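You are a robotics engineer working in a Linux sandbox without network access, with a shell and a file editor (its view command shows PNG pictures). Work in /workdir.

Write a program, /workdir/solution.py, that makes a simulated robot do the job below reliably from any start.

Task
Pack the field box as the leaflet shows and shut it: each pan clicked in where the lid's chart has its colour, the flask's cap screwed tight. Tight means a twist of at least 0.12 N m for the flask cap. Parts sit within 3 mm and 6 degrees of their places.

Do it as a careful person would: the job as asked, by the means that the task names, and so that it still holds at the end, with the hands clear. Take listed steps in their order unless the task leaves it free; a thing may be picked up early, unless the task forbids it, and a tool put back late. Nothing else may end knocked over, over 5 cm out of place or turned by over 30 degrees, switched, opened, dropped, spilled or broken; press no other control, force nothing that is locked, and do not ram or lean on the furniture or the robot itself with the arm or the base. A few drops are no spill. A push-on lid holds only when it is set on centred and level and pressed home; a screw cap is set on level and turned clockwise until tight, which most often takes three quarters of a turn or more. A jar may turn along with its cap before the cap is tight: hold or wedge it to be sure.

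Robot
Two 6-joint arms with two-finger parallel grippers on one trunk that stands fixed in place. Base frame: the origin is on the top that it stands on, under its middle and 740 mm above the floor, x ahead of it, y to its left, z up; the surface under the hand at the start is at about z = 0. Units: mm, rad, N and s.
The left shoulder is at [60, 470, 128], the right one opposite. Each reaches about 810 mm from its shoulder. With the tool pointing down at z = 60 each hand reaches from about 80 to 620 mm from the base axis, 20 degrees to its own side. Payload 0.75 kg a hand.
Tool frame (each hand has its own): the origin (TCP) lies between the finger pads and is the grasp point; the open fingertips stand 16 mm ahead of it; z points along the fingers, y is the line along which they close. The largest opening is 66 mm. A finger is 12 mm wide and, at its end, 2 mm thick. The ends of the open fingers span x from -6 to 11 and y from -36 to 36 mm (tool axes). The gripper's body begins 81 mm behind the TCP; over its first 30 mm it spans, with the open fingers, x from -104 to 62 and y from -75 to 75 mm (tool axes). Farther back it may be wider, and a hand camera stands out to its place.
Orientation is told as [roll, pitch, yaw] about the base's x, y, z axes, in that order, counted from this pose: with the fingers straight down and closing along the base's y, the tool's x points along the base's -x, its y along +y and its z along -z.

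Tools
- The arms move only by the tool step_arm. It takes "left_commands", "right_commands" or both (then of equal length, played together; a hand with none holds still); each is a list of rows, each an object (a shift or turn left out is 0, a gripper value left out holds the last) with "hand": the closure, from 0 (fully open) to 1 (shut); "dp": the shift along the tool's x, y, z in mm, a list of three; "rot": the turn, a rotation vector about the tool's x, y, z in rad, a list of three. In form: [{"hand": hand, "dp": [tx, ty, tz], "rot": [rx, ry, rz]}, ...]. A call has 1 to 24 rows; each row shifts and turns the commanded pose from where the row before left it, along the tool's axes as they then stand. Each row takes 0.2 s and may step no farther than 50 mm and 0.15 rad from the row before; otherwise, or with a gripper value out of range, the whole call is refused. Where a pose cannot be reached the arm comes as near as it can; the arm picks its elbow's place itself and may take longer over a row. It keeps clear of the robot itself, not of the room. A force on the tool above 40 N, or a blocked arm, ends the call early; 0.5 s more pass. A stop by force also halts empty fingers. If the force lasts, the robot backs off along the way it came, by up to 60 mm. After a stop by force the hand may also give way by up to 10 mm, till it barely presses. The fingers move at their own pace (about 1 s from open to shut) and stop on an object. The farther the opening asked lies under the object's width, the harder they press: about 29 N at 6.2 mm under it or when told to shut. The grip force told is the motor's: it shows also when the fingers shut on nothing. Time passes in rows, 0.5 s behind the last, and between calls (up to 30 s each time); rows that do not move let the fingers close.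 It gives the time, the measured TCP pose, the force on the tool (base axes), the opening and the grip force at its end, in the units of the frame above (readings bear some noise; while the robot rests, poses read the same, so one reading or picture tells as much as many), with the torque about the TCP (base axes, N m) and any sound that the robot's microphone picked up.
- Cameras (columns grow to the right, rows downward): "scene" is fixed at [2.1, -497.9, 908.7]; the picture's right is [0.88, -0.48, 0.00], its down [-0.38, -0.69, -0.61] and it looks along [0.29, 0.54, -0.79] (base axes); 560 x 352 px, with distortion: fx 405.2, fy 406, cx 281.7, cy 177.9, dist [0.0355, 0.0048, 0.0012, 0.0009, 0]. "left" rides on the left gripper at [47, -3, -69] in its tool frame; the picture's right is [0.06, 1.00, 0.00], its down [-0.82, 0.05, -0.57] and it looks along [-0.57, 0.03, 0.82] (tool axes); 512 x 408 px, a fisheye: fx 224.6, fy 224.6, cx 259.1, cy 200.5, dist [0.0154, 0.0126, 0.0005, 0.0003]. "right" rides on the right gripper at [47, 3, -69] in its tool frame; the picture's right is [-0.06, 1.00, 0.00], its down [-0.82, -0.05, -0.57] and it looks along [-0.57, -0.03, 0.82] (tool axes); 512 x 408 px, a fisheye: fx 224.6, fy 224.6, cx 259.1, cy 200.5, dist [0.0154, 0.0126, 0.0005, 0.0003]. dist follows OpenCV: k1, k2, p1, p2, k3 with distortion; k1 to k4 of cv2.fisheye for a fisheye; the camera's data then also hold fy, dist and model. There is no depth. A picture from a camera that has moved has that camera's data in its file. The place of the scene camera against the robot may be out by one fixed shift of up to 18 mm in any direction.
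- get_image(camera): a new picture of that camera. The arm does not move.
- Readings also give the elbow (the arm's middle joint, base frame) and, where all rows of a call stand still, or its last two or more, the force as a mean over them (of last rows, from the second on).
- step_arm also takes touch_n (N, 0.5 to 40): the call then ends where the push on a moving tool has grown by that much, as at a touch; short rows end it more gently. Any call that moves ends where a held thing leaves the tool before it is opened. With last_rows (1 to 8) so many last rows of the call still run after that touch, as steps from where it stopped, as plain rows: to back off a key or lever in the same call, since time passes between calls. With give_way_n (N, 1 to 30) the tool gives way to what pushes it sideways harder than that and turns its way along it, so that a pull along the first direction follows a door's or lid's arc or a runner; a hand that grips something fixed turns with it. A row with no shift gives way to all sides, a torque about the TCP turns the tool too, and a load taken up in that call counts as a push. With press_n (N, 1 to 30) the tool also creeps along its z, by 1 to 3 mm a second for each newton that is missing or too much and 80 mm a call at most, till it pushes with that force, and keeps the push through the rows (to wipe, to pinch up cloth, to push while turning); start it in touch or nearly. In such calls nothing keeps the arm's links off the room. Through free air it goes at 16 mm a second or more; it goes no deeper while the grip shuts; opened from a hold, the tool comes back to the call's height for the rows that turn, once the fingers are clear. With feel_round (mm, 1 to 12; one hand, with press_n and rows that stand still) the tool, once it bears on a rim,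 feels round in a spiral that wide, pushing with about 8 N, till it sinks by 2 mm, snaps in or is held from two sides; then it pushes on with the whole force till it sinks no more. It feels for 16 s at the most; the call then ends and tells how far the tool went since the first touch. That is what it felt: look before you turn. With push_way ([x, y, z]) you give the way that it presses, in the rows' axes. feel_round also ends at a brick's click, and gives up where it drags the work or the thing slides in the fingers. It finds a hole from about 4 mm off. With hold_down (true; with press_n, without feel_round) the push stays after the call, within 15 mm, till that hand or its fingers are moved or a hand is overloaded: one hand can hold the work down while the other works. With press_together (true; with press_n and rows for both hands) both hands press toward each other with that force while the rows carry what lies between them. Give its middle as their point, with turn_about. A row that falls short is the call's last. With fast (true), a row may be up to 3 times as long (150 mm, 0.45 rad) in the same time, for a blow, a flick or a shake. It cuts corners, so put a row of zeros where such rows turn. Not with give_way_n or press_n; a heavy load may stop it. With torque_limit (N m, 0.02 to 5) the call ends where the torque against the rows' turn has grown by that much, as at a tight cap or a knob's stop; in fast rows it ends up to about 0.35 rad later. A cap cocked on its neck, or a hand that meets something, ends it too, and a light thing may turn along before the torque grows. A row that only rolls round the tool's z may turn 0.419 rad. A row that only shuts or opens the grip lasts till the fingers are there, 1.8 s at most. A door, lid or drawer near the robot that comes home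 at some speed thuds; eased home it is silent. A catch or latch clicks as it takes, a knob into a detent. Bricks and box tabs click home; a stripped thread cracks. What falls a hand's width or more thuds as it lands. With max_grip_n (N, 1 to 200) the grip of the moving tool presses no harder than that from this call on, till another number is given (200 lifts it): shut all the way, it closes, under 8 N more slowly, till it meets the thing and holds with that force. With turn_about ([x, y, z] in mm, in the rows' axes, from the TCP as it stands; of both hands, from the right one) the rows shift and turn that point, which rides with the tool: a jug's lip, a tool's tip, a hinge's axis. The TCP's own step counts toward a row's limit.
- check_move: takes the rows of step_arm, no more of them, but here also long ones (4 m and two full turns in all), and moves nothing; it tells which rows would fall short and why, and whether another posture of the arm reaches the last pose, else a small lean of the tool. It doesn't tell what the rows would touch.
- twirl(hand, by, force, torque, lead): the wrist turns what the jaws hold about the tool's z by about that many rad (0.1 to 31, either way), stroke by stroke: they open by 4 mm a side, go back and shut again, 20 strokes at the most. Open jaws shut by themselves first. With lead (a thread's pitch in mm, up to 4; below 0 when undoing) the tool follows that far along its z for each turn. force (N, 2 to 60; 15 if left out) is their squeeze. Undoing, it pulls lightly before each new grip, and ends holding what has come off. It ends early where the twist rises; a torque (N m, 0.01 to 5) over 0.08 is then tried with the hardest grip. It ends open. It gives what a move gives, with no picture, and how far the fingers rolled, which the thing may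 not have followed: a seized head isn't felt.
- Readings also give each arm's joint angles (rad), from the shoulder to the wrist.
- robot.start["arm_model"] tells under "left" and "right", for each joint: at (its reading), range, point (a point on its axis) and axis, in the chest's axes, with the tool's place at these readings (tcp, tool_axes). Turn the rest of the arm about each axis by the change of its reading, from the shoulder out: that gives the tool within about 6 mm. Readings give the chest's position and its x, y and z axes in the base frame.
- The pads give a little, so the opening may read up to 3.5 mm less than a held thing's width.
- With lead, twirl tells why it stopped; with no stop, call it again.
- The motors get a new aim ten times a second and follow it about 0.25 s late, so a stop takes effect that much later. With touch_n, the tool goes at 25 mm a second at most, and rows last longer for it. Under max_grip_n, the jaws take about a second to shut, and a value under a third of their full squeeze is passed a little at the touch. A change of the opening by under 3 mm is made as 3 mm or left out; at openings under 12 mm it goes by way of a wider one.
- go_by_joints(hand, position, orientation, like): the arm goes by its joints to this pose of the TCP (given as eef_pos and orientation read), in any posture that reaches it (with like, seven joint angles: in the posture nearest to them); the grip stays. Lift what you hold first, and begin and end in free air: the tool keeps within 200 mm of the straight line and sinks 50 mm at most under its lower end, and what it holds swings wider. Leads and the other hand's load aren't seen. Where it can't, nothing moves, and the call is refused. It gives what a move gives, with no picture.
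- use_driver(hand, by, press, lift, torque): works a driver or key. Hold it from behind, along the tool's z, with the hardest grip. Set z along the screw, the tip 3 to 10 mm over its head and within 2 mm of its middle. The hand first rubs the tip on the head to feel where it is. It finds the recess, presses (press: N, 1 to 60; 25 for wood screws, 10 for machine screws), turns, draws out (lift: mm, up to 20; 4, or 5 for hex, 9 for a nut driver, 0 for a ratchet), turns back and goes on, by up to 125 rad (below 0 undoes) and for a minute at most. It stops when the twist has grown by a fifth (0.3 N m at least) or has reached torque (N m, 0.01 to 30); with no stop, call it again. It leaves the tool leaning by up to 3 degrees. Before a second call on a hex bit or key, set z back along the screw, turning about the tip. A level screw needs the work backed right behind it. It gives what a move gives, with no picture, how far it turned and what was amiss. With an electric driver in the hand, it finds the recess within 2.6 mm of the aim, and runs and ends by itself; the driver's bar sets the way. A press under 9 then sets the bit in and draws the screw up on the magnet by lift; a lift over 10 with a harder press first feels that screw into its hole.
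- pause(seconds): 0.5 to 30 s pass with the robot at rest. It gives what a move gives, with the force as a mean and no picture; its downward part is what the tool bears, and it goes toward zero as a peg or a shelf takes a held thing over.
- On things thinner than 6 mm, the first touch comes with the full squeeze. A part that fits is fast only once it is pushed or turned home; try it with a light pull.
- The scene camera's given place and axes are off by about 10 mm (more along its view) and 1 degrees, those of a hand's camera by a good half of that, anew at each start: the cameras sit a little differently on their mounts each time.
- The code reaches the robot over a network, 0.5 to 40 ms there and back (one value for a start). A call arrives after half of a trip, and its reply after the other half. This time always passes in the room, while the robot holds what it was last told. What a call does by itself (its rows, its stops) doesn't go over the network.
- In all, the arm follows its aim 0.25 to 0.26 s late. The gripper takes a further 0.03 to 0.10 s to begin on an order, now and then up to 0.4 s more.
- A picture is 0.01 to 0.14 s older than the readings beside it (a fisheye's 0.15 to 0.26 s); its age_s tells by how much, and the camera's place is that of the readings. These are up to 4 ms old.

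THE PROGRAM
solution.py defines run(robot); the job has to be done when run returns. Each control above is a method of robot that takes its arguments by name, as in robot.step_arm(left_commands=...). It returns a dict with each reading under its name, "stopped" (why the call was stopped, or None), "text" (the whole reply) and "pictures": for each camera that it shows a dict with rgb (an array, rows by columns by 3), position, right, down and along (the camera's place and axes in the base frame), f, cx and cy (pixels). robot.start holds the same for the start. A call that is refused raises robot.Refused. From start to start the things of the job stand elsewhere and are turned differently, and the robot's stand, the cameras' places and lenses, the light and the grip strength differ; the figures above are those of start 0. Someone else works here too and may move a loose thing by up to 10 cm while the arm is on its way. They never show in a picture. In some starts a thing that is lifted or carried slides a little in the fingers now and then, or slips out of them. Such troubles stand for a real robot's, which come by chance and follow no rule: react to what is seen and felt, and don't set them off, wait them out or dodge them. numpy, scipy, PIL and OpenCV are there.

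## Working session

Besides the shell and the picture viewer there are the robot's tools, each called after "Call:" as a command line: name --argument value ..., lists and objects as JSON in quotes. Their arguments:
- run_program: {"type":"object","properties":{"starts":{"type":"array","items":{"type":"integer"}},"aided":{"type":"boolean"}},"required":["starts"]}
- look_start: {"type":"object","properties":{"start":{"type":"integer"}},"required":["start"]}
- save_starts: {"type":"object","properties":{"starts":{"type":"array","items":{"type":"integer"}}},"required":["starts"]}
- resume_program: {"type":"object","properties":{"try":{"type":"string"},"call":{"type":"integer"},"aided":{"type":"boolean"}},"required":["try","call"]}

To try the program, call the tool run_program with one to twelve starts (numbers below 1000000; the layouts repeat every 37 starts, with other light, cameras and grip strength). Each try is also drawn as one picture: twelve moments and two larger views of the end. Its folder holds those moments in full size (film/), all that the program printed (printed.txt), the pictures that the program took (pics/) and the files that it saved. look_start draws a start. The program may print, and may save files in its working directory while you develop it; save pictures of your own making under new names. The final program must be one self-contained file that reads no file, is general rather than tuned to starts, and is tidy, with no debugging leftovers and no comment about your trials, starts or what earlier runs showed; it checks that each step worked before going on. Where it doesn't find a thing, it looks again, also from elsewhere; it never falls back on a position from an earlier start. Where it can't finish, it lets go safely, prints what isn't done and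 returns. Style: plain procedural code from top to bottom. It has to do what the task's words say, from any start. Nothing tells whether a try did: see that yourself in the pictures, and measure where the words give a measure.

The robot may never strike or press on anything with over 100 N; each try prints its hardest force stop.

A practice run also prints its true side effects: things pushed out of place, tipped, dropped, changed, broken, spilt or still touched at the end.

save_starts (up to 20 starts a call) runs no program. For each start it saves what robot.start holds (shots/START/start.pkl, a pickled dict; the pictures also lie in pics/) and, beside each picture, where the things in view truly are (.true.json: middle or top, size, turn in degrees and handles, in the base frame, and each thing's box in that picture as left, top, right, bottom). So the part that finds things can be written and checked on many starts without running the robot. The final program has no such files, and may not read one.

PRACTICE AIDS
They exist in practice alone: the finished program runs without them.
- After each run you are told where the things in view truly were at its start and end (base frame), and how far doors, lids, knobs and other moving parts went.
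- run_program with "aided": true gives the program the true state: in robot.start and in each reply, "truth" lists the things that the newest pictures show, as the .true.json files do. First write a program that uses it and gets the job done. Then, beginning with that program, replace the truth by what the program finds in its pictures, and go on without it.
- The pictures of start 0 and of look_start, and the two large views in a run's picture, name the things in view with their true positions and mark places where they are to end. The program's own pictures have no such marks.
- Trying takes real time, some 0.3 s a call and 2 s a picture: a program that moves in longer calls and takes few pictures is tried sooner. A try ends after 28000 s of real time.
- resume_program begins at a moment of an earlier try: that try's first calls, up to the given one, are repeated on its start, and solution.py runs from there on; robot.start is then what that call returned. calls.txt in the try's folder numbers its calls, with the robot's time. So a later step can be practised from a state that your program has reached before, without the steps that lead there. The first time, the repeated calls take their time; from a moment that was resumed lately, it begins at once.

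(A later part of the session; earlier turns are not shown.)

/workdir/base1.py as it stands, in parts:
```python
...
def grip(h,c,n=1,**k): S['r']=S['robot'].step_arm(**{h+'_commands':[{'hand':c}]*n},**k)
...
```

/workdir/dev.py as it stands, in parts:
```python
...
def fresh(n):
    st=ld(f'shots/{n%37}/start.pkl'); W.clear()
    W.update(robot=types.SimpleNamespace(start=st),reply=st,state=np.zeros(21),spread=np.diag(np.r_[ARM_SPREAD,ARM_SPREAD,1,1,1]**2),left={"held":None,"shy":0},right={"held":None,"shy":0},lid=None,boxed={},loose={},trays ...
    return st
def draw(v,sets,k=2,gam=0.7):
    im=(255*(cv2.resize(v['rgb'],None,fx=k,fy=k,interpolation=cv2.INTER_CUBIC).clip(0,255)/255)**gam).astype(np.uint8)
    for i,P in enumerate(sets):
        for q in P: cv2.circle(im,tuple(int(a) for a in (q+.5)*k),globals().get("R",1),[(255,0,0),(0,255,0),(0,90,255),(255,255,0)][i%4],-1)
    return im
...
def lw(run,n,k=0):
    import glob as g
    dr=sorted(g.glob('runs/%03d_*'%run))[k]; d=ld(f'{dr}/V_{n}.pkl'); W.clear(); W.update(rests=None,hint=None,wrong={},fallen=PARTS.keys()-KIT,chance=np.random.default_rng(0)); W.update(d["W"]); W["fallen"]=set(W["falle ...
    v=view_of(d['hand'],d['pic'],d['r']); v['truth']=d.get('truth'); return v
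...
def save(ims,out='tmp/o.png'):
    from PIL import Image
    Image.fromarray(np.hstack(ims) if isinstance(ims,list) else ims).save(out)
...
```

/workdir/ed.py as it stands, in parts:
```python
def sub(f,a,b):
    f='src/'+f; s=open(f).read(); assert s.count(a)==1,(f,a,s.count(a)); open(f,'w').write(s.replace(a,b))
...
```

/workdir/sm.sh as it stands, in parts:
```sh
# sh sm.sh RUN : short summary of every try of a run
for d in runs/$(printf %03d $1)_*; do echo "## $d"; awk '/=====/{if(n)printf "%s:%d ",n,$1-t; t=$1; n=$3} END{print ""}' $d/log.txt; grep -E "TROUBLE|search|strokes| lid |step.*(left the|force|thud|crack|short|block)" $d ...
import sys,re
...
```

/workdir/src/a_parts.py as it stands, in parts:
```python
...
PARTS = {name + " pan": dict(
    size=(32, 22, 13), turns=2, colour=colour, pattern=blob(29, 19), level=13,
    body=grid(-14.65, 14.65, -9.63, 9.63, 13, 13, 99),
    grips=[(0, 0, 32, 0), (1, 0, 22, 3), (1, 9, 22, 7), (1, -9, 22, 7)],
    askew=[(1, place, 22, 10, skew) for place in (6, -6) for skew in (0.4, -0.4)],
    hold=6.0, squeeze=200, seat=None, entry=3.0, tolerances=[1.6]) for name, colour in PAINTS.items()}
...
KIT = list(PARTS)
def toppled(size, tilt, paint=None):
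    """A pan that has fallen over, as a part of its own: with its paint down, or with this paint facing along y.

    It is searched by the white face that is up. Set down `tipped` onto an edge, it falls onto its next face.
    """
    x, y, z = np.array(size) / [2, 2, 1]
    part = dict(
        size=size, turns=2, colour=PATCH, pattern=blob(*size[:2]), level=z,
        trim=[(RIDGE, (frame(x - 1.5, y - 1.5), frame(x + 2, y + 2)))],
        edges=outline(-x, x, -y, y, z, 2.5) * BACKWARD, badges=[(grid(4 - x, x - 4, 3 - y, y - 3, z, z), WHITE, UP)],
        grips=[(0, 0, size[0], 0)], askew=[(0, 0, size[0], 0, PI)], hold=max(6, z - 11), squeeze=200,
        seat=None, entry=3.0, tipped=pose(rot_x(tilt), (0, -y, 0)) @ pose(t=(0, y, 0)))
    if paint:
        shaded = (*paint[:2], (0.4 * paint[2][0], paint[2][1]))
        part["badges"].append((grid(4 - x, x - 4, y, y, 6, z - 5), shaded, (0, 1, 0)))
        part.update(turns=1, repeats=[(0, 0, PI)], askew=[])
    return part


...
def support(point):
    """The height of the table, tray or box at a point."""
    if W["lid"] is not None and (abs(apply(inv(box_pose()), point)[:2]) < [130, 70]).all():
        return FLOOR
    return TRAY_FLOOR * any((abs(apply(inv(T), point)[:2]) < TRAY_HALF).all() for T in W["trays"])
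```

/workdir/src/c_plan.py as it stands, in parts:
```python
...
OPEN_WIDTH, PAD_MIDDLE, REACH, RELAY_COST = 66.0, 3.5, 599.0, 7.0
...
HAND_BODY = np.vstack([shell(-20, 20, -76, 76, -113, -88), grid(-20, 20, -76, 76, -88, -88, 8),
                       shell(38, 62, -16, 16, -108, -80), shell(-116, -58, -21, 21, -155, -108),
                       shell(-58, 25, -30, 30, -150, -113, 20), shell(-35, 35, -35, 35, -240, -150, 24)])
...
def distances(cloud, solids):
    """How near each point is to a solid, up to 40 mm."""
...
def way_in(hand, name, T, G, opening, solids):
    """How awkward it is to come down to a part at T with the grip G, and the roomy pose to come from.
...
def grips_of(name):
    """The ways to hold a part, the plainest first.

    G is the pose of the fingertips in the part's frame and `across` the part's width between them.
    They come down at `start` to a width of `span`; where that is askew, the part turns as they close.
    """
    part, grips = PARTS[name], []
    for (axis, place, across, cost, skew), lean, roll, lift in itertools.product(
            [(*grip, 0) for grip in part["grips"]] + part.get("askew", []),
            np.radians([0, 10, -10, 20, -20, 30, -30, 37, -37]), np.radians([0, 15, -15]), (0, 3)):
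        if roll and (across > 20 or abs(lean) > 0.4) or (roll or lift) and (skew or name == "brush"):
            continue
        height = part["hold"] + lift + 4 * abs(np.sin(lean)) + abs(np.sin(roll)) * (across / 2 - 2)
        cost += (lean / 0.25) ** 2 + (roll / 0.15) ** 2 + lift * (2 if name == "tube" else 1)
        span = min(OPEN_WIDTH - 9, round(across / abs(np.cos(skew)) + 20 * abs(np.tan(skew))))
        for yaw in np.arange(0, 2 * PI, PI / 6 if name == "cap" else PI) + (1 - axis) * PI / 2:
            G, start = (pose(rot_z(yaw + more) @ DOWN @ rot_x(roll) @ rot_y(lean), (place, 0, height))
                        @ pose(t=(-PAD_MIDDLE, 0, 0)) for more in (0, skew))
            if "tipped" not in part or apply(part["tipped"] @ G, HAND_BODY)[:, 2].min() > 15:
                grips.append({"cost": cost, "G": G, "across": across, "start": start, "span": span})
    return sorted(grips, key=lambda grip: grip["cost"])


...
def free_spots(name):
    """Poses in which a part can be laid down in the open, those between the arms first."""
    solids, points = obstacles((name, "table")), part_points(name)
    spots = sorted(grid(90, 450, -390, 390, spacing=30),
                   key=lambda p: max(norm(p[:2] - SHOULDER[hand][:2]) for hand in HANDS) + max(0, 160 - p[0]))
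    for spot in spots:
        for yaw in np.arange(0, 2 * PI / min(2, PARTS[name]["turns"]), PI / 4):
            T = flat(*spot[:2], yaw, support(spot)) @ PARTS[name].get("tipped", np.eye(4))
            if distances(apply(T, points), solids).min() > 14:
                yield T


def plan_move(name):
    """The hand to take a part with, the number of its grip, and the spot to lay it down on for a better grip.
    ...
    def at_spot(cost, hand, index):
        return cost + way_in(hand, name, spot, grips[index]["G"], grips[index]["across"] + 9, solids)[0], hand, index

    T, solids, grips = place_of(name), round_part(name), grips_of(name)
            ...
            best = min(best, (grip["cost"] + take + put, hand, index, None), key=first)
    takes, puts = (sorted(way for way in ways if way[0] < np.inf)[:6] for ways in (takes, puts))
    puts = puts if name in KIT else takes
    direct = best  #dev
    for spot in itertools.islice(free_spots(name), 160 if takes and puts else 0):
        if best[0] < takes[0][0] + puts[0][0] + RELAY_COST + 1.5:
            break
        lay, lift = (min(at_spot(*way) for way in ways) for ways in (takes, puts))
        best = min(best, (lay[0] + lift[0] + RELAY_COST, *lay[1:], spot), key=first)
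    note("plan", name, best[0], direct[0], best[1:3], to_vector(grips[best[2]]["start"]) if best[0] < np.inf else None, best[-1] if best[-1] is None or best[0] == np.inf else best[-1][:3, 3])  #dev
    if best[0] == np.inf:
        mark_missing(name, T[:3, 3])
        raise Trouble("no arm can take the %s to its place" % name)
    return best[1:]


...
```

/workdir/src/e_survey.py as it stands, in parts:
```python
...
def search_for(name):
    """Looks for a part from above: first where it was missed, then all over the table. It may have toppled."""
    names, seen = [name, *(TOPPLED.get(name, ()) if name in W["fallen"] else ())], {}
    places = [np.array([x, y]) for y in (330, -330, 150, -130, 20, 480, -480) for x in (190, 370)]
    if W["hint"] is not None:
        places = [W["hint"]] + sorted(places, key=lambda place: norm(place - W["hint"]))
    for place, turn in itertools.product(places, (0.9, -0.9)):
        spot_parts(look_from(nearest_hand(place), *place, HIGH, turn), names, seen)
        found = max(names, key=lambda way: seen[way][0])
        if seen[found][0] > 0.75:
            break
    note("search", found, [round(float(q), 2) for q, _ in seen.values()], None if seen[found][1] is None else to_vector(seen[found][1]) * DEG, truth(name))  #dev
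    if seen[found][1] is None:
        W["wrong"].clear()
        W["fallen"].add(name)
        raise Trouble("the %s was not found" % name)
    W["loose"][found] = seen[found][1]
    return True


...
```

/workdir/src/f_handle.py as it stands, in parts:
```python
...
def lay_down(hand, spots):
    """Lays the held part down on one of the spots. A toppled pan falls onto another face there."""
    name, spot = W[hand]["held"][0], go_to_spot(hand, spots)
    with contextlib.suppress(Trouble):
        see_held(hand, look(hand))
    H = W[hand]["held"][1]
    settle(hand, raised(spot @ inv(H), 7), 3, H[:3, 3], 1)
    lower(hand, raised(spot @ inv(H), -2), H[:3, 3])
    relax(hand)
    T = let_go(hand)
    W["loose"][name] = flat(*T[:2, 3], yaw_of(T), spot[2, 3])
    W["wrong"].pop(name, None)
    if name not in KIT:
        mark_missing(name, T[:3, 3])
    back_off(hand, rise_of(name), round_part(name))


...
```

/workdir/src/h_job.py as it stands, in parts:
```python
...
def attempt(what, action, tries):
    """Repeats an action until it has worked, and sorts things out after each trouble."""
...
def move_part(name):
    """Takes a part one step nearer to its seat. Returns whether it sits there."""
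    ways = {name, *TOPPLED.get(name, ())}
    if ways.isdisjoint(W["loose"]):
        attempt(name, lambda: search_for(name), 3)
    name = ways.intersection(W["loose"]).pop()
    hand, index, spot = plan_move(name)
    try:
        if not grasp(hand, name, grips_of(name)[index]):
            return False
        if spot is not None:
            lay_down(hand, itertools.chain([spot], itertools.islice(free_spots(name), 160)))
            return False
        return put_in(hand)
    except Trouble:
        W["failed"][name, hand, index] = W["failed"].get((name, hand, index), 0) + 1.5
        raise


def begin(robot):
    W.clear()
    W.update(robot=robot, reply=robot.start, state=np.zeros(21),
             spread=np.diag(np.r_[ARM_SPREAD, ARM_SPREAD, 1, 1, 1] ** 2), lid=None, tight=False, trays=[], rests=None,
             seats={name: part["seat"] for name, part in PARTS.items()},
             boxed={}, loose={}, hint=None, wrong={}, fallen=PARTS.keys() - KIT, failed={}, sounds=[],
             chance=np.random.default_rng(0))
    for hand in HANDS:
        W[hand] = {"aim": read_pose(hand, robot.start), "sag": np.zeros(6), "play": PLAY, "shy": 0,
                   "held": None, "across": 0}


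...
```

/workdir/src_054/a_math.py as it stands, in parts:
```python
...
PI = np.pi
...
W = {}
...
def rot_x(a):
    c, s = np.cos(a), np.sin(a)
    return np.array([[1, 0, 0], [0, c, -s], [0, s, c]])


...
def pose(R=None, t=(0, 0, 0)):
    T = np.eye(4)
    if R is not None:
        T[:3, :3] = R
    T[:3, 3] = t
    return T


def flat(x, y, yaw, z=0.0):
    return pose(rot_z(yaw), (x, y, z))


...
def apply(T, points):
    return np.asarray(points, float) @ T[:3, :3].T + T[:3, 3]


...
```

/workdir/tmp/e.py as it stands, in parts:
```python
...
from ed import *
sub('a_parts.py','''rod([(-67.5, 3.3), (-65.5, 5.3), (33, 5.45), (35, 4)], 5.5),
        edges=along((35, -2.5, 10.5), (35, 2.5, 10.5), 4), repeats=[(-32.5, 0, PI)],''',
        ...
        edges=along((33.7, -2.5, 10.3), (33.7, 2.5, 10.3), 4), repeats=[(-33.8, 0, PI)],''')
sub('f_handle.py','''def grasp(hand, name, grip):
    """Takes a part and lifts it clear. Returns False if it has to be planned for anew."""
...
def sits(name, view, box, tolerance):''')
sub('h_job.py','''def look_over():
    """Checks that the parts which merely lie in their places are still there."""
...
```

```bash
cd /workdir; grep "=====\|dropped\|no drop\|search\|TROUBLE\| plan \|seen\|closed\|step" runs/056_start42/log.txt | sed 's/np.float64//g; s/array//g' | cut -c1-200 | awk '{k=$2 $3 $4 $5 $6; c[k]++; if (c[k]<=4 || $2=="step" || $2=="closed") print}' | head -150
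```

```text
  67.6 ===== lemon pan
 106.2 seen lemon pan 1.00 (([ 1.11, -1.33, -0.93]), (0.0)) ([195.0, 295.0, 11.0], 127.0, 0, [4.0, 17.0], ([-87.25, 242.15,  11.  ]))
 110.5 closed 30.70 33.40
 124.1 step ['heard: thud'] None
 124.1 dropped lemon pan 0 0.00 0 90 [224.2  -66.76   0.  ]
 137.1 search lemon pan [1.0, 0.6, 0.6, 0.6] [237.   -63.84   0.05   0.     0.   121.69] ([237.0, -63.0, 7.0], 32.0, 0, [0.0, 13.0], ([ 28.26, -99.29,   7.  ]))
 137.1 plan lemon pan 2.90 2.90 ('right', 5) [-0.   -3.45  7.3   2.13  2.13 -0.19] None
 149.5 seen lemon pan 1.00 (([-1.98, -0.51,  0.65]), (0.0)) ([237.0, -63.0, 7.0], 32.0, 0, [0.0, 13.0], ([ 28.26, -99.29,   7.  ]))
 153.1 closed 30.70 32.90
 176.3 step ['heard: snap'] None
 181.1 ===== tangerine pan
 193.2 seen tangerine pan 0.99 (([-0.12, -2.6 , -0.77]), (0.0)) ([300.0, 282.0, 11.0], -86.0, 0, [4.0, 17.0], ([ 18.16, 251.27,  11.  ]))
 196.5 closed 20.80 32.80
 218.3 dropped tangerine pan 5 0.00 1 60 [272.32 -27.93   0.  ]
 238.3 search tangerine pan [0.99, 0.6, 0.6, 0.6] [273.01 -25.84   4.97   0.     0.   171.49] ([275.0, -24.0, 15.0], 81.0, 14, [5.0, 26.0], ([ 57.32, -53.25,  15.  ]))
 238.3 plan tangerine pan 0.87 0.87 ('left', 1) [-0.   -3.5   6.    2.22  2.22  0.  ] None
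 258.2 seen tangerine pan 1.00 (([-2.02, -1.11,  0.12]), (0.0)) ([275.0, -24.0, 15.0], 81.0, 14, [5.0, 26.0], ([ 57.32, -53.25,  15.  ]))
 262.3 closed 32.60 33.10
 264.4 step [] stopped in row 3 (left hand): the held thing left the tool; the commanded pose is now the measured one
 264.4 TROUBLE tangerine pan the tangerine pan slipped out of the fingers
 277.3 search tangerine pan upside down [0.6, 0.88, 0.6, 0.6] [241.64  -6.98  32.52  11.16  -7.91  25.88] ([236.0, -1.0, 18.0], 114.0, 148, [5.0, 32.0], ([ 14.39, -38.86,  18.  ]))
 277.3 plan tangerine pan upside down 10.90 inf ('right', 0) [ 0.    3.29  6.17  2.03 -2.03  0.36] [184.96 -64.96  10.25]
 285.9 seen tangerine pan upside down 0.85 (([-10.19,  -0.34,  -7.11]), (16.95669682339771)) None
 285.9 plan tangerine pan upside down 10.90 inf ('right', 1) [-0.   -3.29  6.17 -2.03 -2.03 -0.36] [184.96 -64.96  10.25]
 298.5 seen tangerine pan upside down 0.57 (([5.73, 5.28, 3.94]), (5.914338282693868)) None
 298.5 seen tangerine pan upside down 0.57 (([5.73, 5.28, 3.94]), (5.914338282693868)) None
 298.5 TROUBLE tangerine pan the tangerine pan upside down is not where it was
 329.7 search tangerine pan upside down [0.6, 0.76, 0.6, 0.6] [227.29   1.05  24.12   1.    -3.26  30.79] ([236.0, -1.0, 18.0], 114.0, 148, [5.0, 32.0], ([ 14.39, -38.86,  18.  ]))
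 329.7 plan tangerine pan upside down 10.90 inf ('right', 0) [ 0.    3.29  6.17  2.03 -2.03  0.36] [184.96 -64.96  10.25]
 347.1 seen tangerine pan upside down 0.90 (([ 2.77, -7.29,  3.4 ]), (19.25000828045417)) None
 347.1 plan tangerine pan upside down 13.90 inf ('right', 1) [-0.   -3.29  6.17 -2.03 -2.03 -0.36] [184.96 -64.96  10.25]
 358.3 TROUBLE tangerine pan the tangerine pan upside down is not where it was
 631.0 search tangerine pan [0.6, 0.6, 0.6, 0.6] None ([236.0, -1.0, 18.0], 114.0, 148, [5.0, 32.0], ([ 14.39, -38.86,  18.  ]))
 631.0 TROUBLE tangerine pan the tangerine pan was not found
 726.6 search tangerine pan upside down [0.6, 0.93, 0.6, 0.6] [228.09   3.48  23.13 -20.5   -6.51  22.14] ([236.0, -1.0, 18.0], 114.0, 148, [5.0, 32.0], ([ 14.39, -38.86,  18.  ]))
 741.8 closed 0.00 20.00
 743.1 TROUBLE tangerine pan the fingers did not close on the tangerine pan upside down as they should
 757.1 search tangerine pan upside down [0.6, 1.0, 0.6, 0.6] [224.75 -12.36   5.31   0.     0.    32.2 ] ([225.0, -10.0, 12.0], 123.0, 180, [5.0, 18.0], ([  5.5 , -49.95,  12.  ]))
 768.0 closed 30.70 32.70
 785.0 search tangerine pan on its side [0.6, 0.6, 0.79, 0.62] [ 191.95  -69.69    0.2    -0.     -0.   -134.08] ([193.0, -67.0, 11.0], -43.0, 90, [0.0, 22.0], ([ -13.94, -112.35,   11.  ]))
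 785.0 plan tangerine pan on its side 7.64 inf ('right', 0) [ 0.    3.5  11.    2.22 -2.22 -0.  ] [180.   -61.97   4.66]
 796.9 seen tangerine pan on its side 1.00 (([-3.03,  1.93,  1.41]), (0.0)) None
 796.9 plan tangerine pan on its side 7.64 inf ('right', 0) [ 0.    3.5  11.    2.22 -2.22 -0.  ] [180.   -61.97   4.66]
 805.2 seen tangerine pan on its side 0.79 (([ 2.13, -1.49,  0.04]), (0.0)) None
 809.5 closed 30.70 32.80
 827.8 search tangerine pan [0.99, 0.6, 0.6, 0.6] [181.37 -70.84   0.07   0.     0.    -0.7 ] ([182.0, -69.0, 7.0], -89.0, 0, [0.0, 13.0], ([ -24.29, -116.6 ,    7.  ]))
 827.8 plan tangerine pan 0.87 0.87 ('left', 5) [-0.   -3.45  7.3   2.13  2.13 -0.19] None
 846.7 seen tangerine pan 1.00 (([-2.52, -0.82,  0.09]), (0.0)) ([182.0, -69.0, 7.0], -89.0, 0, [0.0, 13.0], ([ -24.29, -116.6 ,    7.  ]))
 851.0 closed 30.70 32.60
 868.2 step ['heard: snap'] None
 874.5 ===== vermilion pan
 886.3 seen vermilion pan 0.73 (([ 1.19, -1.39,  0.01]), (0.0)) ([112.0, 316.0, 7.0], -9.0, 0, [0.0, 13.0], ([-172.81,  245.44,    7.  ]))
 889.7 closed 20.80 33.20
 901.4 step ['heard: thud'] None
 901.4 dropped vermilion pan 5 1.20 1 190 [344.15 -19.21   0.  ]
 910.5 search vermilion pan on its side [0.6, 0.6, 0.79, 0.62] [415.95  13.87   0.17   0.     0.   -59.57] ([418.0, 18.0, 11.0], 31.0, 90, [0.0, 22.0], ([188.47,  17.57,  11.  ]))
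 910.5 plan vermilion pan on its side 13.55 inf ('left', 2) [-0.   -3.45 12.3   2.13  2.13 -0.19] [151.97 -60.     4.66]
 929.4 seen vermilion pan on its side 1.00 (([-1.84, -1.42,  1.29]), (0.0)) None
 934.7 closed 30.70 33.00
 961.8 search vermilion pan on its side [0.6, 0.6, 0.79, 0.62] [173.49 -59.01   0.21   0.     0.   -89.2 ] ([176.0, -57.0, 11.0], -179.0, 90, [0.0, 22.0], ([ -32.65, -106.11,   11.  ]))
 961.8 plan vermilion pan on its side 7.64 inf ('right', 0) [ 0.    3.5  11.    2.22 -2.22 -0.  ] [180.   -61.97   4.66]
 971.7 seen vermilion pan on its side 1.00 (([-3.48,  0.83,  1.67]), (0.0)) None
 971.7 plan vermilion pan on its side 7.97 inf ('right', 2) [-0.   -3.45 12.3   2.13  2.13 -0.19] [180.   -61.97   4.66]
 975.0 seen vermilion pan on its side 1.00 (([-0.13,  0.13, -0.08]), (0.0)) None
 978.5 closed 30.70 32.70
1001.2 search vermilion pan [0.97, 0.6, 0.6, 0.6] [181.24 -70.72   0.02   0.     0.    -1.14] ([184.0, -69.0, 7.0], 90.0, 0, [0.0, 13.0], ([ -22.33, -116.18,    7.  ]))
1001.2 plan vermilion pan 0.36 0.36 ('left', 1) [-0.   -3.5   6.    2.22  2.22  0.  ] None
1018.4 seen vermilion pan 0.99 (([-2.09, -1.16, -0.27]), (0.0)) ([184.0, -69.0, 7.0], 90.0, 0, [0.0, 13.0], ([ -22.33, -116.18,    7.  ]))
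1021.7 closed 30.70 33.30
1050.4 step ['heard: snap'] None
1054.7 ===== opera pan
1066.2 seen opera pan 1.00 (([-0.13, -4.31, -1.38]), (0.0)) ([384.0, 338.0, 11.0], -96.0, 0, [4.0, 17.0], ([ 88.68, 323.51,  11.  ]))
1071.3 closed 30.70 32.80
1085.9 step ['heard: thud'] None
1085.9 dropped opera pan 4 0.50 0 190 [264.08 257.49   0.  ]
1357.1 search opera pan [0.6, 0.6, 0.6, 0.6] None None
1357.1 TROUBLE opera pan the opera pan was not found
1598.8 search opera pan [0.6, 0.6, 0.6, 0.6] None None
1598.8 TROUBLE opera pan the opera pan was not found
1840.6 search opera pan on its end [0.6, 0.6, 0.6, 0.64] [ 247.07 -347.47    3.88    0.      0.    -11.85] None
1840.6 plan opera pan on its end 7.00 inf ('right', 0) [ 0.    3.5  21.    2.22 -2.22 -0.  ] [180.   -61.97   4.66]
1853.5 seen opera pan on its end 0.29 (([ 37.17, -32.04,   0.85]), (0.0)) None
1853.5 seen opera pan on its end 0.28 (([ 37.17, -32.04,   0.85]), (0.0)) None
1853.5 TROUBLE opera pan the opera pan on its end is not where it was
2088.4 search opera pan on its end [0.6, 0.6, 0.6, 0.67] [ 247.03 -347.54    3.88    0.      0.    -12.49] None
2088.4 plan opera pan on its end 7.97 inf ('right', 1) [ 0.    3.45 21.09  2.13 -2.13  0.19] [180.   -61.97   4.66]
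2097.6 seen opera pan on its end 0.25 (([ 39.16, -30.74,   0.1 ]), (0.0)) None
2097.6 seen opera pan on its end 0.25 (([ 83.97, -42.81,   0.39]), (0.0)) None
2097.6 TROUBLE opera pan the opera pan on its end is not where it was
2323.4 search opera pan [0.6, 0.6, 0.6, 0.6] None None
2570.1 search opera pan on its end [0.6, 0.6, 0.6, 0.62] [ 247.77 -347.64    3.9     0.      0.    -11.87] None
2570.1 plan opera pan on its end 7.97 inf ('right', 3) [-0.   -3.45 22.3   2.13  2.13 -0.19] [180.   -61.97   4.66]
2838.6 search opera pan [0.6, 0.6, 0.6, 0.6] None None
3302.8 search opera pan on its end [0.6, 0.6, 0.6, 0.69] [ 247.16 -347.58    3.88    0.      0.    -12.23] None
3302.8 plan opera pan on its end 8.18 inf ('right', 2) [ 0.    3.45 22.3  -2.13  2.13  0.19] [181.39 -61.39   4.66]
8368.2 ===== mauve pan
8384.4 seen mauve pan 0.99 (([ 0.73, -2.17, -2.52]), (0.0)) None
8388.0 closed 30.70 33.80
8399.5 step ['heard: thud'] None
8399.5 dropped mauve pan 4 0.00 0 130 [243.37 373.     0.  ]
8404.9 search mauve pan [0.99, 0.6, 0.6, 0.6] [184.28 413.3    3.96   0.     0.   147.07] None
8404.9 plan mauve pan 20.64 29.01 ('left', 105) [-12.45   0.     9.09   3.13  -0.     0.27] [150. -60.   0.]
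8419.6 seen mauve pan 0.99 (([ 1.31, -1.84, -0.56]), (0.0)) None
8422.9 closed 21.40 33.00
8440.5 plan mauve pan 1.43 1.43 ('left', 3) [-0.   -3.45  6.09 -2.13 -2.13 -0.19] None
8447.3 seen mauve pan 0.99 (([-0.66, -2.74, -1.09]), (0.0)) None
8450.7 closed 30.70 33.60
8500.2 step ['heard: snap'] None
8505.0 ===== azure pan
8521.0 seen azure pan 0.99 (([ 0.02, -3.82, -2.43]), (0.0)) None
8524.2 closed 30.70 32.90
8545.2 step ['heard: thud'] None
8545.2 dropped azure pan 0 0.90 0 130 [398.53  -4.97   0.  ]
8577.7 search azure pan on its end [0.6, 0.6, 0.6, 0.79] [442.4   59.17   0.1    0.     0.   -13.57] None
8577.7 plan azure pan on its end 71.01 inf ('left', 8) [ 0.    3.45 25.3  -2.13  2.13  0.19] [181.39 -88.61   4.66]
8586.2 seen azure pan on its end 0.55 (([ 1.05, -2.26,  0.61]), (0.0)) None
8586.2 plan azure pan on its end inf inf () None inf
8586.2 TROUBLE azure pan no arm can take the azure pan on its end to its place
8593.1 search azure pan on its end [0.6, 0.6, 0.6, 0.79] [442.57  59.63   0.1    0.     0.   -11.48] None
8593.1 plan azure pan on its end inf inf () None inf
8593.1 TROUBLE azure pan no arm can take the azure pan on its end to its place
8606.9 search azure pan on its end [0.6, 0.6, 0.6, 0.96] [444.82  60.87   0.11   0.     0.   -10.99] None
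8606.9 plan azure pan on its end inf inf () None inf
8606.9 TROUBLE azure pan no arm can take the azure pan on its end to its place
8622.4 search azure pan on its end [0.6, 0.6, 0.6, 0.94] [445.32  60.68   0.1    0.     0.   -10.35] None
8622.4 TROUBLE azure pan no arm can take the azure pan on its end to its place
8645.2 seen azure pan on its end 0.55 (([ 1.43, -3.16,  0.68]), (0.0)) None
8683.2 seen azure pan on its end 0.74 (([ 2.79, -4.53,  0.24]), (0.0)) None
8714.8 ===== lagoon pan
8724.5 seen lagoon pan 0.99 (([-0.06, -1.3 , -3.47]), (0.0)) None
8729.6 closed 30.70 33.10
8740.6 step ['heard: thud'] None
8740.6 dropped lagoon pan 4 0.00 0 190 [385.3  325.52   0.  ]
8746.0 search lagoon pan [0.95, 0.6, 0.6, 0.6] [384.02 326.92   3.84   0.     0.   143.76] None
8746.0 plan lagoon pan 0.03 0.03 ('left', 1) [-0.   -3.5   6.    2.22  2.22  0.  ] None
8753.6 seen lagoon pan 0.98 (([ 1.88, -0.84, -3.49]), (0.0)) None
8757.0 closed 30.70 33.00
8788.8 step ['heard: snap'] None
8799.5 ===== leaf green pan
8810.1 seen leaf green pan 0.96 (([-0.33, -4.96, -3.31]), (0.0)) None
8813.6 closed 30.70 32.60
8827.7 dropped leaf green pan 5 1.20 0 90 [156.97  -6.3    0.  ]
8840.5 search leaf green pan upside down [0.6, 0.89, 0.6, 0.6] [202.55 -96.14   0.23   0.     0.   115.26] None
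8840.5 plan leaf green pan upside down 22.14 inf ('right', 5) [ 0.    3.03  9.75 -1.93  1.93  0.52] [184.96 -64.96  10.25]
8851.7 seen leaf green pan upside down 0.98 (([1.13, 0.76, 1.17]), (0.0)) None
8855.9 closed 30.70 33.30
8882.0 search leaf green pan [0.94, 0.6, 0.6, 0.6] [206.75 -81.36  -0.22   0.     0.    47.88] None
8882.0 plan leaf green pan 0.06 0.06 ('right', 1) [-0.   -3.5   6.    2.22  2.22  0.  ] None
8892.6 seen leaf green pan 0.96 (([-1.77,  0.41, -2.29]), (0.0)) None
8896.0 closed 30.70 33.50
```

```bash
cd /workdir; grep -n "===== earth" -A60 runs/056_start42/log.txt | grep "look\|dropped\|search\|plan\|seen" | cut -c1-170 | head -20; grep "dropped opera" -A14 runs/056_start42/log.txt | grep look | head; grep "===== black" -A200 runs/056_start42/log.txt | grep "dropped\|search\|step\|TROU" | cut -c1-150; grep "dropped azure" -A24 runs/056_start42/log.txt | grep look;  du -sh runs/056*; df -h . | tail -1
```

```text
1722-8943.8 look 1037 left [384.73 383.67  58.95]
1723-8943.8 seen earth brown pan 0.97 (array([ 0.54, -3.27, -3.32]), np.float64(0.0)) None
1731-8960.1 dropped earth brown pan 0 0.50 0 130 [152.43 368.61   0.  ]
1732-8964.3 look 1038 left [219.18 302.49 208.97]
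1733-8964.3 search earth brown pan upside down [0.6, 1.0, 0.6, 0.6] [125.9  364.46   0.29   0.     0.   120.09] None
1734-8964.3 plan earth brown pan upside down inf inf () None inf
1736-8971.1 look 1039 left [179.62 275.62 207.94]
1737-8971.1 search earth brown pan upside down [0.6, 1.0, 0.6, 0.6] [126.43 364.28   0.28   0.     0.   119.75] None
1738-8971.1 plan earth brown pan upside down inf inf () None inf
1740-8977.7 look 1040 left [184.49 273.38 209.46]
1741-8977.7 search earth brown pan upside down [0.6, 0.89, 0.6, 0.6] [127.13 359.8   17.53  -0.75  -4.08 120.43] None
1742-8977.7 plan earth brown pan upside down inf inf () None inf
1744-8984.0 look 1041 left [178.77 276.1  210.87]
1745-8984.0 search earth brown pan upside down [0.6, 1.0, 0.6, 0.6] [126.33 364.33   0.28   0.     0.   120.18] None
1746-8984.0 plan earth brown pan upside down inf inf () None inf
1748-8990.5 look 1042 left [183.67 274.25 209.25]
1749-8990.5 search earth brown pan upside down [0.6, 0.86, 0.6, 0.6] [126.   364.51   0.27   0.     0.   120.48] None
1750-8990.5 plan earth brown pan upside down inf inf () None inf
1752-8996.5 look 1043 left [181.1  275.86 210.48]
1753-8996.5 search earth brown pan upside down [0.6, 1.0, 0.6, 0.6] [126.24 364.2    0.28   0.     0.   120.31] None
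1094.7 look 102 left [259.59 256.79 209.46]
1104.0 look 103 left [260.85 255.87 209.08]
1113.7 look 104 left [215.49 302.46 208.94]
1122.6 look 105 left [217.28 300.43 208.78]
1131.5 look 106 left [190.31 148.48 211.13]
1140.4 look 107 left [189.72 150.93 209.51]
1152.9 look 108 left [369.31 330.53 209.47]
1162.0 look 109 left [369.8  330.38 210.79]
1171.0 look 110 left [369.43 148.66 212.02]
1180.0 look 111 left [370.76 150.85 211.11]
9104.1 dropped black pan 5 0.50 0 60 [278.59 -14.71   0.  ]
9118.2 search black pan [1.0, 0.6, 0.6, 0.6] [283.35  24.22   4.95   0.     0.    60.07] None
9169.2 step ['heard: snap'] None
8559.2 look 997 right [353.14 -62.69 209.75]
8567.4 look 998 right [356.68 -61.58 210.14]
8577.7 look 999 left [344.62  53.79 210.29]
8586.2 look 1000 left [415.04  64.92  70.01]
8593.1 look 1001 left [402.44 102.4  216.01]
8599.8 look 1002 left [404.   101.83 206.76]
8606.9 look 1003 left [402.25 102.38 209.48]
8615.2 look 1004 left [404.6  102.03 209.26]
8622.4 look 1005 left [404.73 103.58 207.37]
938M	runs/056_start42
/dev/vda        252G   14G   68G  17% /
```

```bash
cd /workdir; cat > tmp/v55.py <<'E'
exec(open('dev.py').read())
ims=[]
for n in (102,103,104,105,106,108,999,1000,1038):
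    v=lw(56,n,0)
    ims.append(draw(v,[],1))
save(np.vstack([np.hstack(ims[i:i+3]) for i in (0,3,6)]))
E
python3 tmp/v55.py; ls runs/056_start42/film | head -20
```

```text
00_0s.png
01_154s.png
02_405s.png
03_996s.png
04_1539s.png
05_2353s.png
06_3230s.png
07_4192s.png
08_5169s.png
09_6364s.png
10_7829s.png
11_9182s.png
```

View /workdir/tmp/o.png

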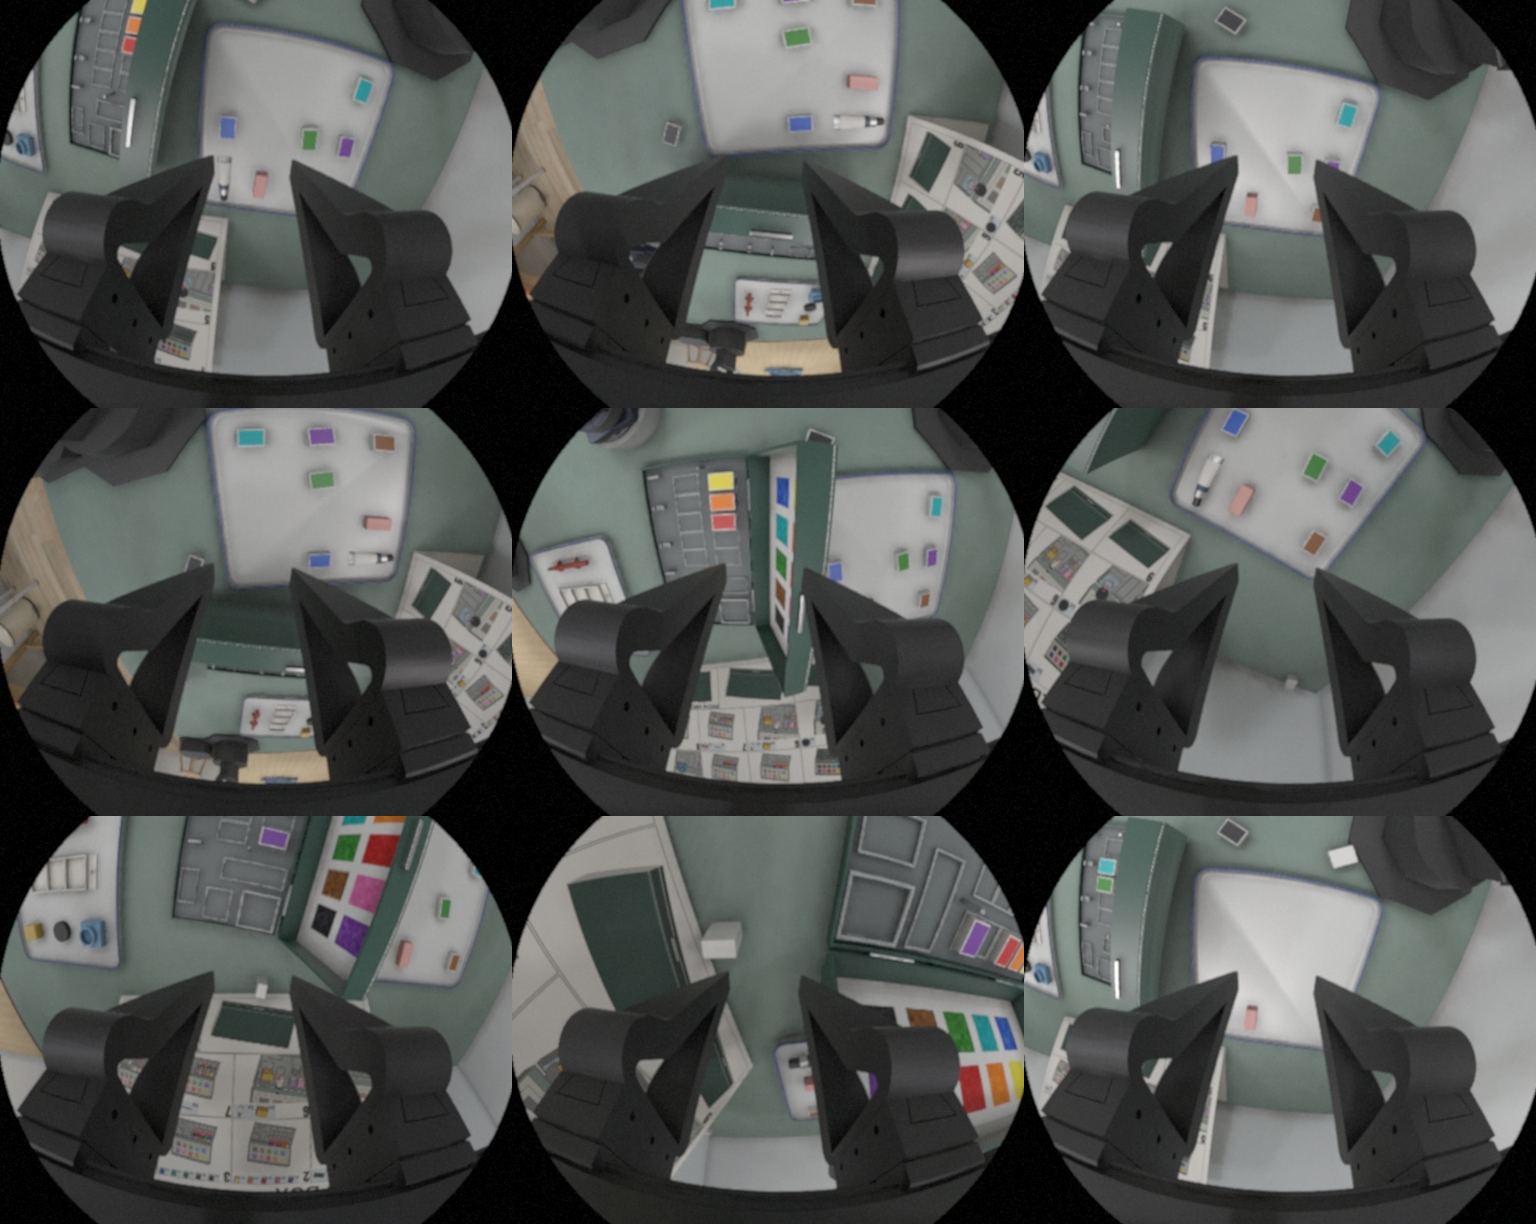

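```bash
cd /workdir; rm -f runs/056_start42/V_{1[2-9]?,[2-8]??,9[0-8]?}.pkl; cat > tmp/e1.py <<'E'
import sys; sys.path.insert(0,'.')
from ed import *
sub('a_parts.py','''        grips=[(0, 0, size[0], 0)], askew=[(0, 0, size[0], 0, PI)], hold=max(6, z - 11), squeeze=200,
        seat=None, entry=3.0, tipped=pose(rot_x(tilt), (0, -y, 0)) @ pose(t=(0, y, 0)))''','''        grips=[(0, 0, size[0], 0), (1, 0, size[1], 0)], askew=[(0, 0, size[0], 0, PI)], hold=max(6, z - 11),
        squeeze=200, seat=None, entry=3.0, tipped=pose(rot_x(tilt), (0, -y, 0)) @ pose(t=(0, y, 0)))''')
sub('c_plan.py','''            if "tipped" not in part or apply(part["tipped"] @ G, HAND_BODY)[:, 2].min() > 15:
                grips.append({"cost": cost, "G": G, "across": across, "start": start, "span": span})
''','''            grips.append({"cost": cost, "G": G, "across": across, "start": start, "span": span, "laid": np.eye(4)})
            if "tipped" in part:
                can_tip = axis == 0 and apply(part["tipped"] @ G, HAND_BODY)[:, 2].min() > 15
                grips[-1].update({"laid": part["tipped"]} if can_tip else {"cost": cost + 2 * RELAY_COST})
''')
sub('c_plan.py','''    They come down at `start` to a width of `span`; where that is askew, the part turns as they close.
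''','''    They come down at `start` to a width of `span`; where that is askew, the part turns as they close.
    `laid` is the pose in which the part is laid down: a toppled pan is tipped, if the grip allows that.
''')
sub('c_plan.py','''            T = flat(*spot[:2], yaw, support(spot)) @ PARTS[name].get("tipped", np.eye(4))
            if distances(apply(T, points), solids).min() > 14:
''','''            T = flat(*spot[:2], yaw, support(spot))
            if distances(apply(T, points), solids).min() > (14 if name in KIT else 35):
''')
sub('c_plan.py','''        return cost + way_in(hand, name, spot, grips[index]["G"], grips[index]["across"] + 9, solids)[0], hand, index
''','''        grip = grips[index]
        return cost + way_in(hand, name, spot @ grip["laid"], grip["G"], grip["across"] + 9, solids)[0], hand, index
''')
sub('c_plan.py','''*lay[1:], spot), key=first)''','''*lay[1:], spot @ grips[lay[2]]["laid"]), key=first)''')
sub('f_handle.py','''    """Lays the held part down on one of the spots. A toppled pan falls onto another face there."""''','''    """Lays the held part down on one of the spots. A toppled pan may fall onto another face there."""''')
sub('e_survey.py','''        if seen[found][0] > 0.75:
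            break
''','''        if seen[found][0] > 0.75:
            break
    else:
        W["sweeps"].append(name)
''')
sub('h_job.py','''    if ways.isdisjoint(W["loose"]):
        attempt(name, lambda: search_for(name), 3)
''','''    if ways.isdisjoint(W["loose"]):
        if W["sweeps"].count(name) > 4:
            raise Defeat
        search_for(name)
''')
sub('e_survey.py','''    W["loose"][found] = seen[found][1]
    return True
''','''    W["loose"][found] = seen[found][1]
''')
sub('h_job.py','''             boxed={}, loose={}, hint=None, wrong={}, fallen=PARTS.keys() - KIT, failed={}, sounds=[],
''','''             boxed={}, loose={}, hint=None, wrong={}, sweeps=[], fallen=PARTS.keys() - KIT, failed={}, sounds=[],
''')
E
python3 tmp/e1.py; sed -i 's/hint=None/hint=None,sweeps=[]/g' dev.py; sed -i '/^for n in TOPPLED/d' tmp/tp4.py; cat > tmp/tp6.py <<'E'
exec(open('dev.py').read())
for n,name,x in ((1001,'azure pan on its end',(443,59.5,np.radians(-12))),(1001,'azure pan on its end',(443,59.5,np.radians(168))),(1039,'earth brown pan upside down',(126.3,364.3,np.radians(120)))):
    v=lw(56,n,0); W['loose'][name]=flat(*x)
    try: print(plan_move(name)[:2])
    except Trouble as e: print(e)
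E
python3 tmp/tp6.py; python3 tmp/tp4.py 1 | cut -c1-150
```

```text
plan azure pan on its end 36.17186468218631 inf ('left', 25) [-3.45  0.   21.09  3.13 -0.    0.27] [120. -60.   0.]
('left', 25)
plan azure pan on its end 36.17186468218631 inf ('left', 24) [ 3.45  0.   21.09 -0.   -2.97 -0.  ] [120. -60.   0.]
('left', 24)
plan earth brown pan upside down 45.446665570627054 inf ('left', 37) [-3.29  0.    6.17  3.09 -0.    0.55] [270. 270.   4.]
('left', 37)
54 upside down [405.11  55.92] 0.0  ('left', 1, 'lean 20 -> 49', array([  94.96, -115.04,   10.25])) 2.3s
54 on its side [299.04  12.43] 5.0 [72.09 -9.08] ('right', 0, 'lean 0 -> 46', array([ 91.39, -91.39,   4.66])) 5.2s
54 on its end [137.99 276.76] 0.0  ('left', 5, 'lean 20 -> 26', array([121.97, -60.  ,   4.66])) 3.5s
54 upside down [200.93  74.19] 5.0 [-37.46  28.84] ('right', 17, 'lean 0 -> 0', array([390., -90.,   0.])) 5.9s
54 on its side [189.    31.16] 5.0  ('right', 0, 'lean 0 -> 46', array([ 91.39, -91.39,   4.66])) 4.0s
54 on its end [183.49  47.11] 5.0 [-48.31  -1.48] ('right', 3, 'lean 10 -> 36', array([121.97, -60.  ,   4.66])) 5.5s
54 upside down [301.95  30.05] 5.0  ('right', 0, 'lean 20 -> 49', array([  97.01, -120.  ,   10.25])) 3.7s
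54 on its side [233.16  38.19] 5.0 [2.09 1.09] ('right', 0, 'lean 0 -> 46', array([ 91.39, -91.39,   4.66])) 4.0s
54 on its end [185.48 -59.22] 0.0  ('right', 0, 'lean 0 -> 46', array([121.97, -60.  ,   4.66])) 4.0s
54 upside down [316.83  56.27] 5.0 [79.48 37.65] ('right', 1, 'lean 20 -> 49', array([  97.01, -120.  ,   10.25])) 5.6s
54 on its side [209.47 -96.45] 0.0  ('right', 4, 'lean 20 -> 26', array([120.  , -61.97,   4.66])) 2.6s
54 on its end [285.6   59.33] 5.0 [48.38 33.56] ('right', 2, 'lean 10 -> 56', array([121.97, -60.  ,   4.66])) 3.9s
54 upside down [192.41 219.67] 4.0  FAIL 0.7s
54 upside down [322.31 -19.55] 5.0 [102.01 -34.95] ('right', 1, 'lean 20 -> 49', array([  97.01, -120.  ,   10.25])) 2.9s
55 upside down [389.47 111.36] 0.0  ('left', 0, 'lean 20 -> 49', array([127.01, 180.  ,  10.25])) 2.2s
55 on its side [145.2  -12.53] 5.0 [71.9  38.55] ('left', 2, 'lean 10 -> 36', array([300.  , 118.03,   4.66])) 4.3s
55 on its end [201.21 284.26] 4.0  ('left', 0, 'lean 0 -> 46', array([151.39, 151.39,   4.66])) 2.4s
55 upside down [158.57  68.66] 5.0 [ 72.88 -43.73] ('left', 1, 'lean 20 -> 49', array([127.01, 180.  ,  10.25])) 5.2s
55 on its side [131.69  31.25] 5.0  ('left', 1, 'lean 10 -> 36', array([300.  , 118.03,   4.66])) 6.7s
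55 on its end [305.77 -15.31] 5.0 [-86.7   13.32] ('left', 0, 'lean 0 -> 46', array([151.39, 151.39,   4.66])) 3.8s
55 upside down [418.88  21.61] 0.0  ('right', 1, 'lean 20 -> 49', array([330.  , 112.99,  10.25])) 1.9s
55 on its side [319.4  20.4] 5.0 [-93.9  -24.22] ('right', 0, 'lean 0 -> 46', array([300.  , 118.03,   4.66])) 3.4s
55 on its end [252.07 232.49] 4.0  ('left', 0, 'lean 0 -> 46', array([151.39, 151.39,   4.66])) 2.9s
55 upside down [252.86  12.81] 5.0 [-29.7   -5.16] ('left', 0, 'lean 20 -> 49', array([127.01, 180.  ,  10.25])) 6.5s
55 on its side [161.82   1.62] 5.0  ('right', 0, 'lean 0 -> 46', array([300.  , 118.03,   4.66])) 5.8s
55 on its end [266.24  24.19] 5.0 [-40.89 -18.7 ] ('left', 3, 'lean 10 -> 36', array([151.39, 151.39,   4.66])) 5.8s
55 upside down [329.99 150.18] 0.0  ('left', 0, 'lean 20 -> 49', array([127.01, 180.  ,  10.25])) 2.8s
55 upside down [230.23  40.74] 5.0 [ -2.54 -28.72] ('left', 17, 'lean 0 -> 0', array([330., 120.,   0.])) 4.0s
54 upside down [276.76 292.54] 4.0  ('left', 0, 'lean 20 -> 49', array([187.01,  -0.  ,  10.25])) 2.2s
54 on its side [322.05  25.79] 5.0 [59.13  2.56] ('right', 2, 'lean 10 -> 36', array([180.  ,  -1.97,   4.66])) 2.9s
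54 on its end [184.47  96.25] 0.0  ('left', 0, 'lean 0 -> 46', array([181.97,  -0.  ,   4.66])) 2.6s
54 upside down [310.72   8.2 ] 5.0 [ 75.07 -10.99] ('right', 0, 'lean 20 -> 49', array([180.  ,  -7.01,  10.25])) 2.4s
54 on its side [188.35 394.11] 0.0  ('left', 27, 'lean 20 -> 20', array([180.,   0.,   0.])) 1.9s
54 on its end [321.64 116.51] 5.0 [-30.85  14.15] ('left', 3, 'lean 10 -> 36', array([181.97,  -0.  ,   4.66])) 2.1s
54 upside down [273.14 385.8 ] 4.0  ('left', 0, 'lean 20 -> 49', array([187.01,  -0.  ,  10.25])) 2.0s
54 on its side [313.24  29.18] 5.0 [54.61 -5.72] ('right', 0, 'lean 0 -> 46', array([180.  ,  -1.97,   4.66])) 3.4s
54 on its end [305.65 303.02] 4.0  ('left', 3, 'lean 10 -> 36', array([181.97,  -0.  ,   4.66])) 1.9s
54 upside down [333.55 117.45] 5.0 [-30.21  26.08] ('left', 0, 'lean 20 -> 49', array([187.01,  -0.  ,  10.25])) 4.0s
54 on its side [167.01  11.25] 0.0  ('right', 0, 'lean 0 -> 46', array([180.  ,  -1.97,   4.66])) 2.6s
54 on its end [337.34 112.39] 5.0 [-24.69  29.17] ('left', 3, 'lean 10 -> 36', array([181.97,  -0.  ,   4.66])) 2.4s
54 upside down [151.81 381.43] 0.0  FAIL 0.8s
54 upside down [322.55  24.72] 5.0 [60.26  2.92] ('right', 1, 'lean 20 -> 49', array([180.  ,  -7.01,  10.25])) 2.7s
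```

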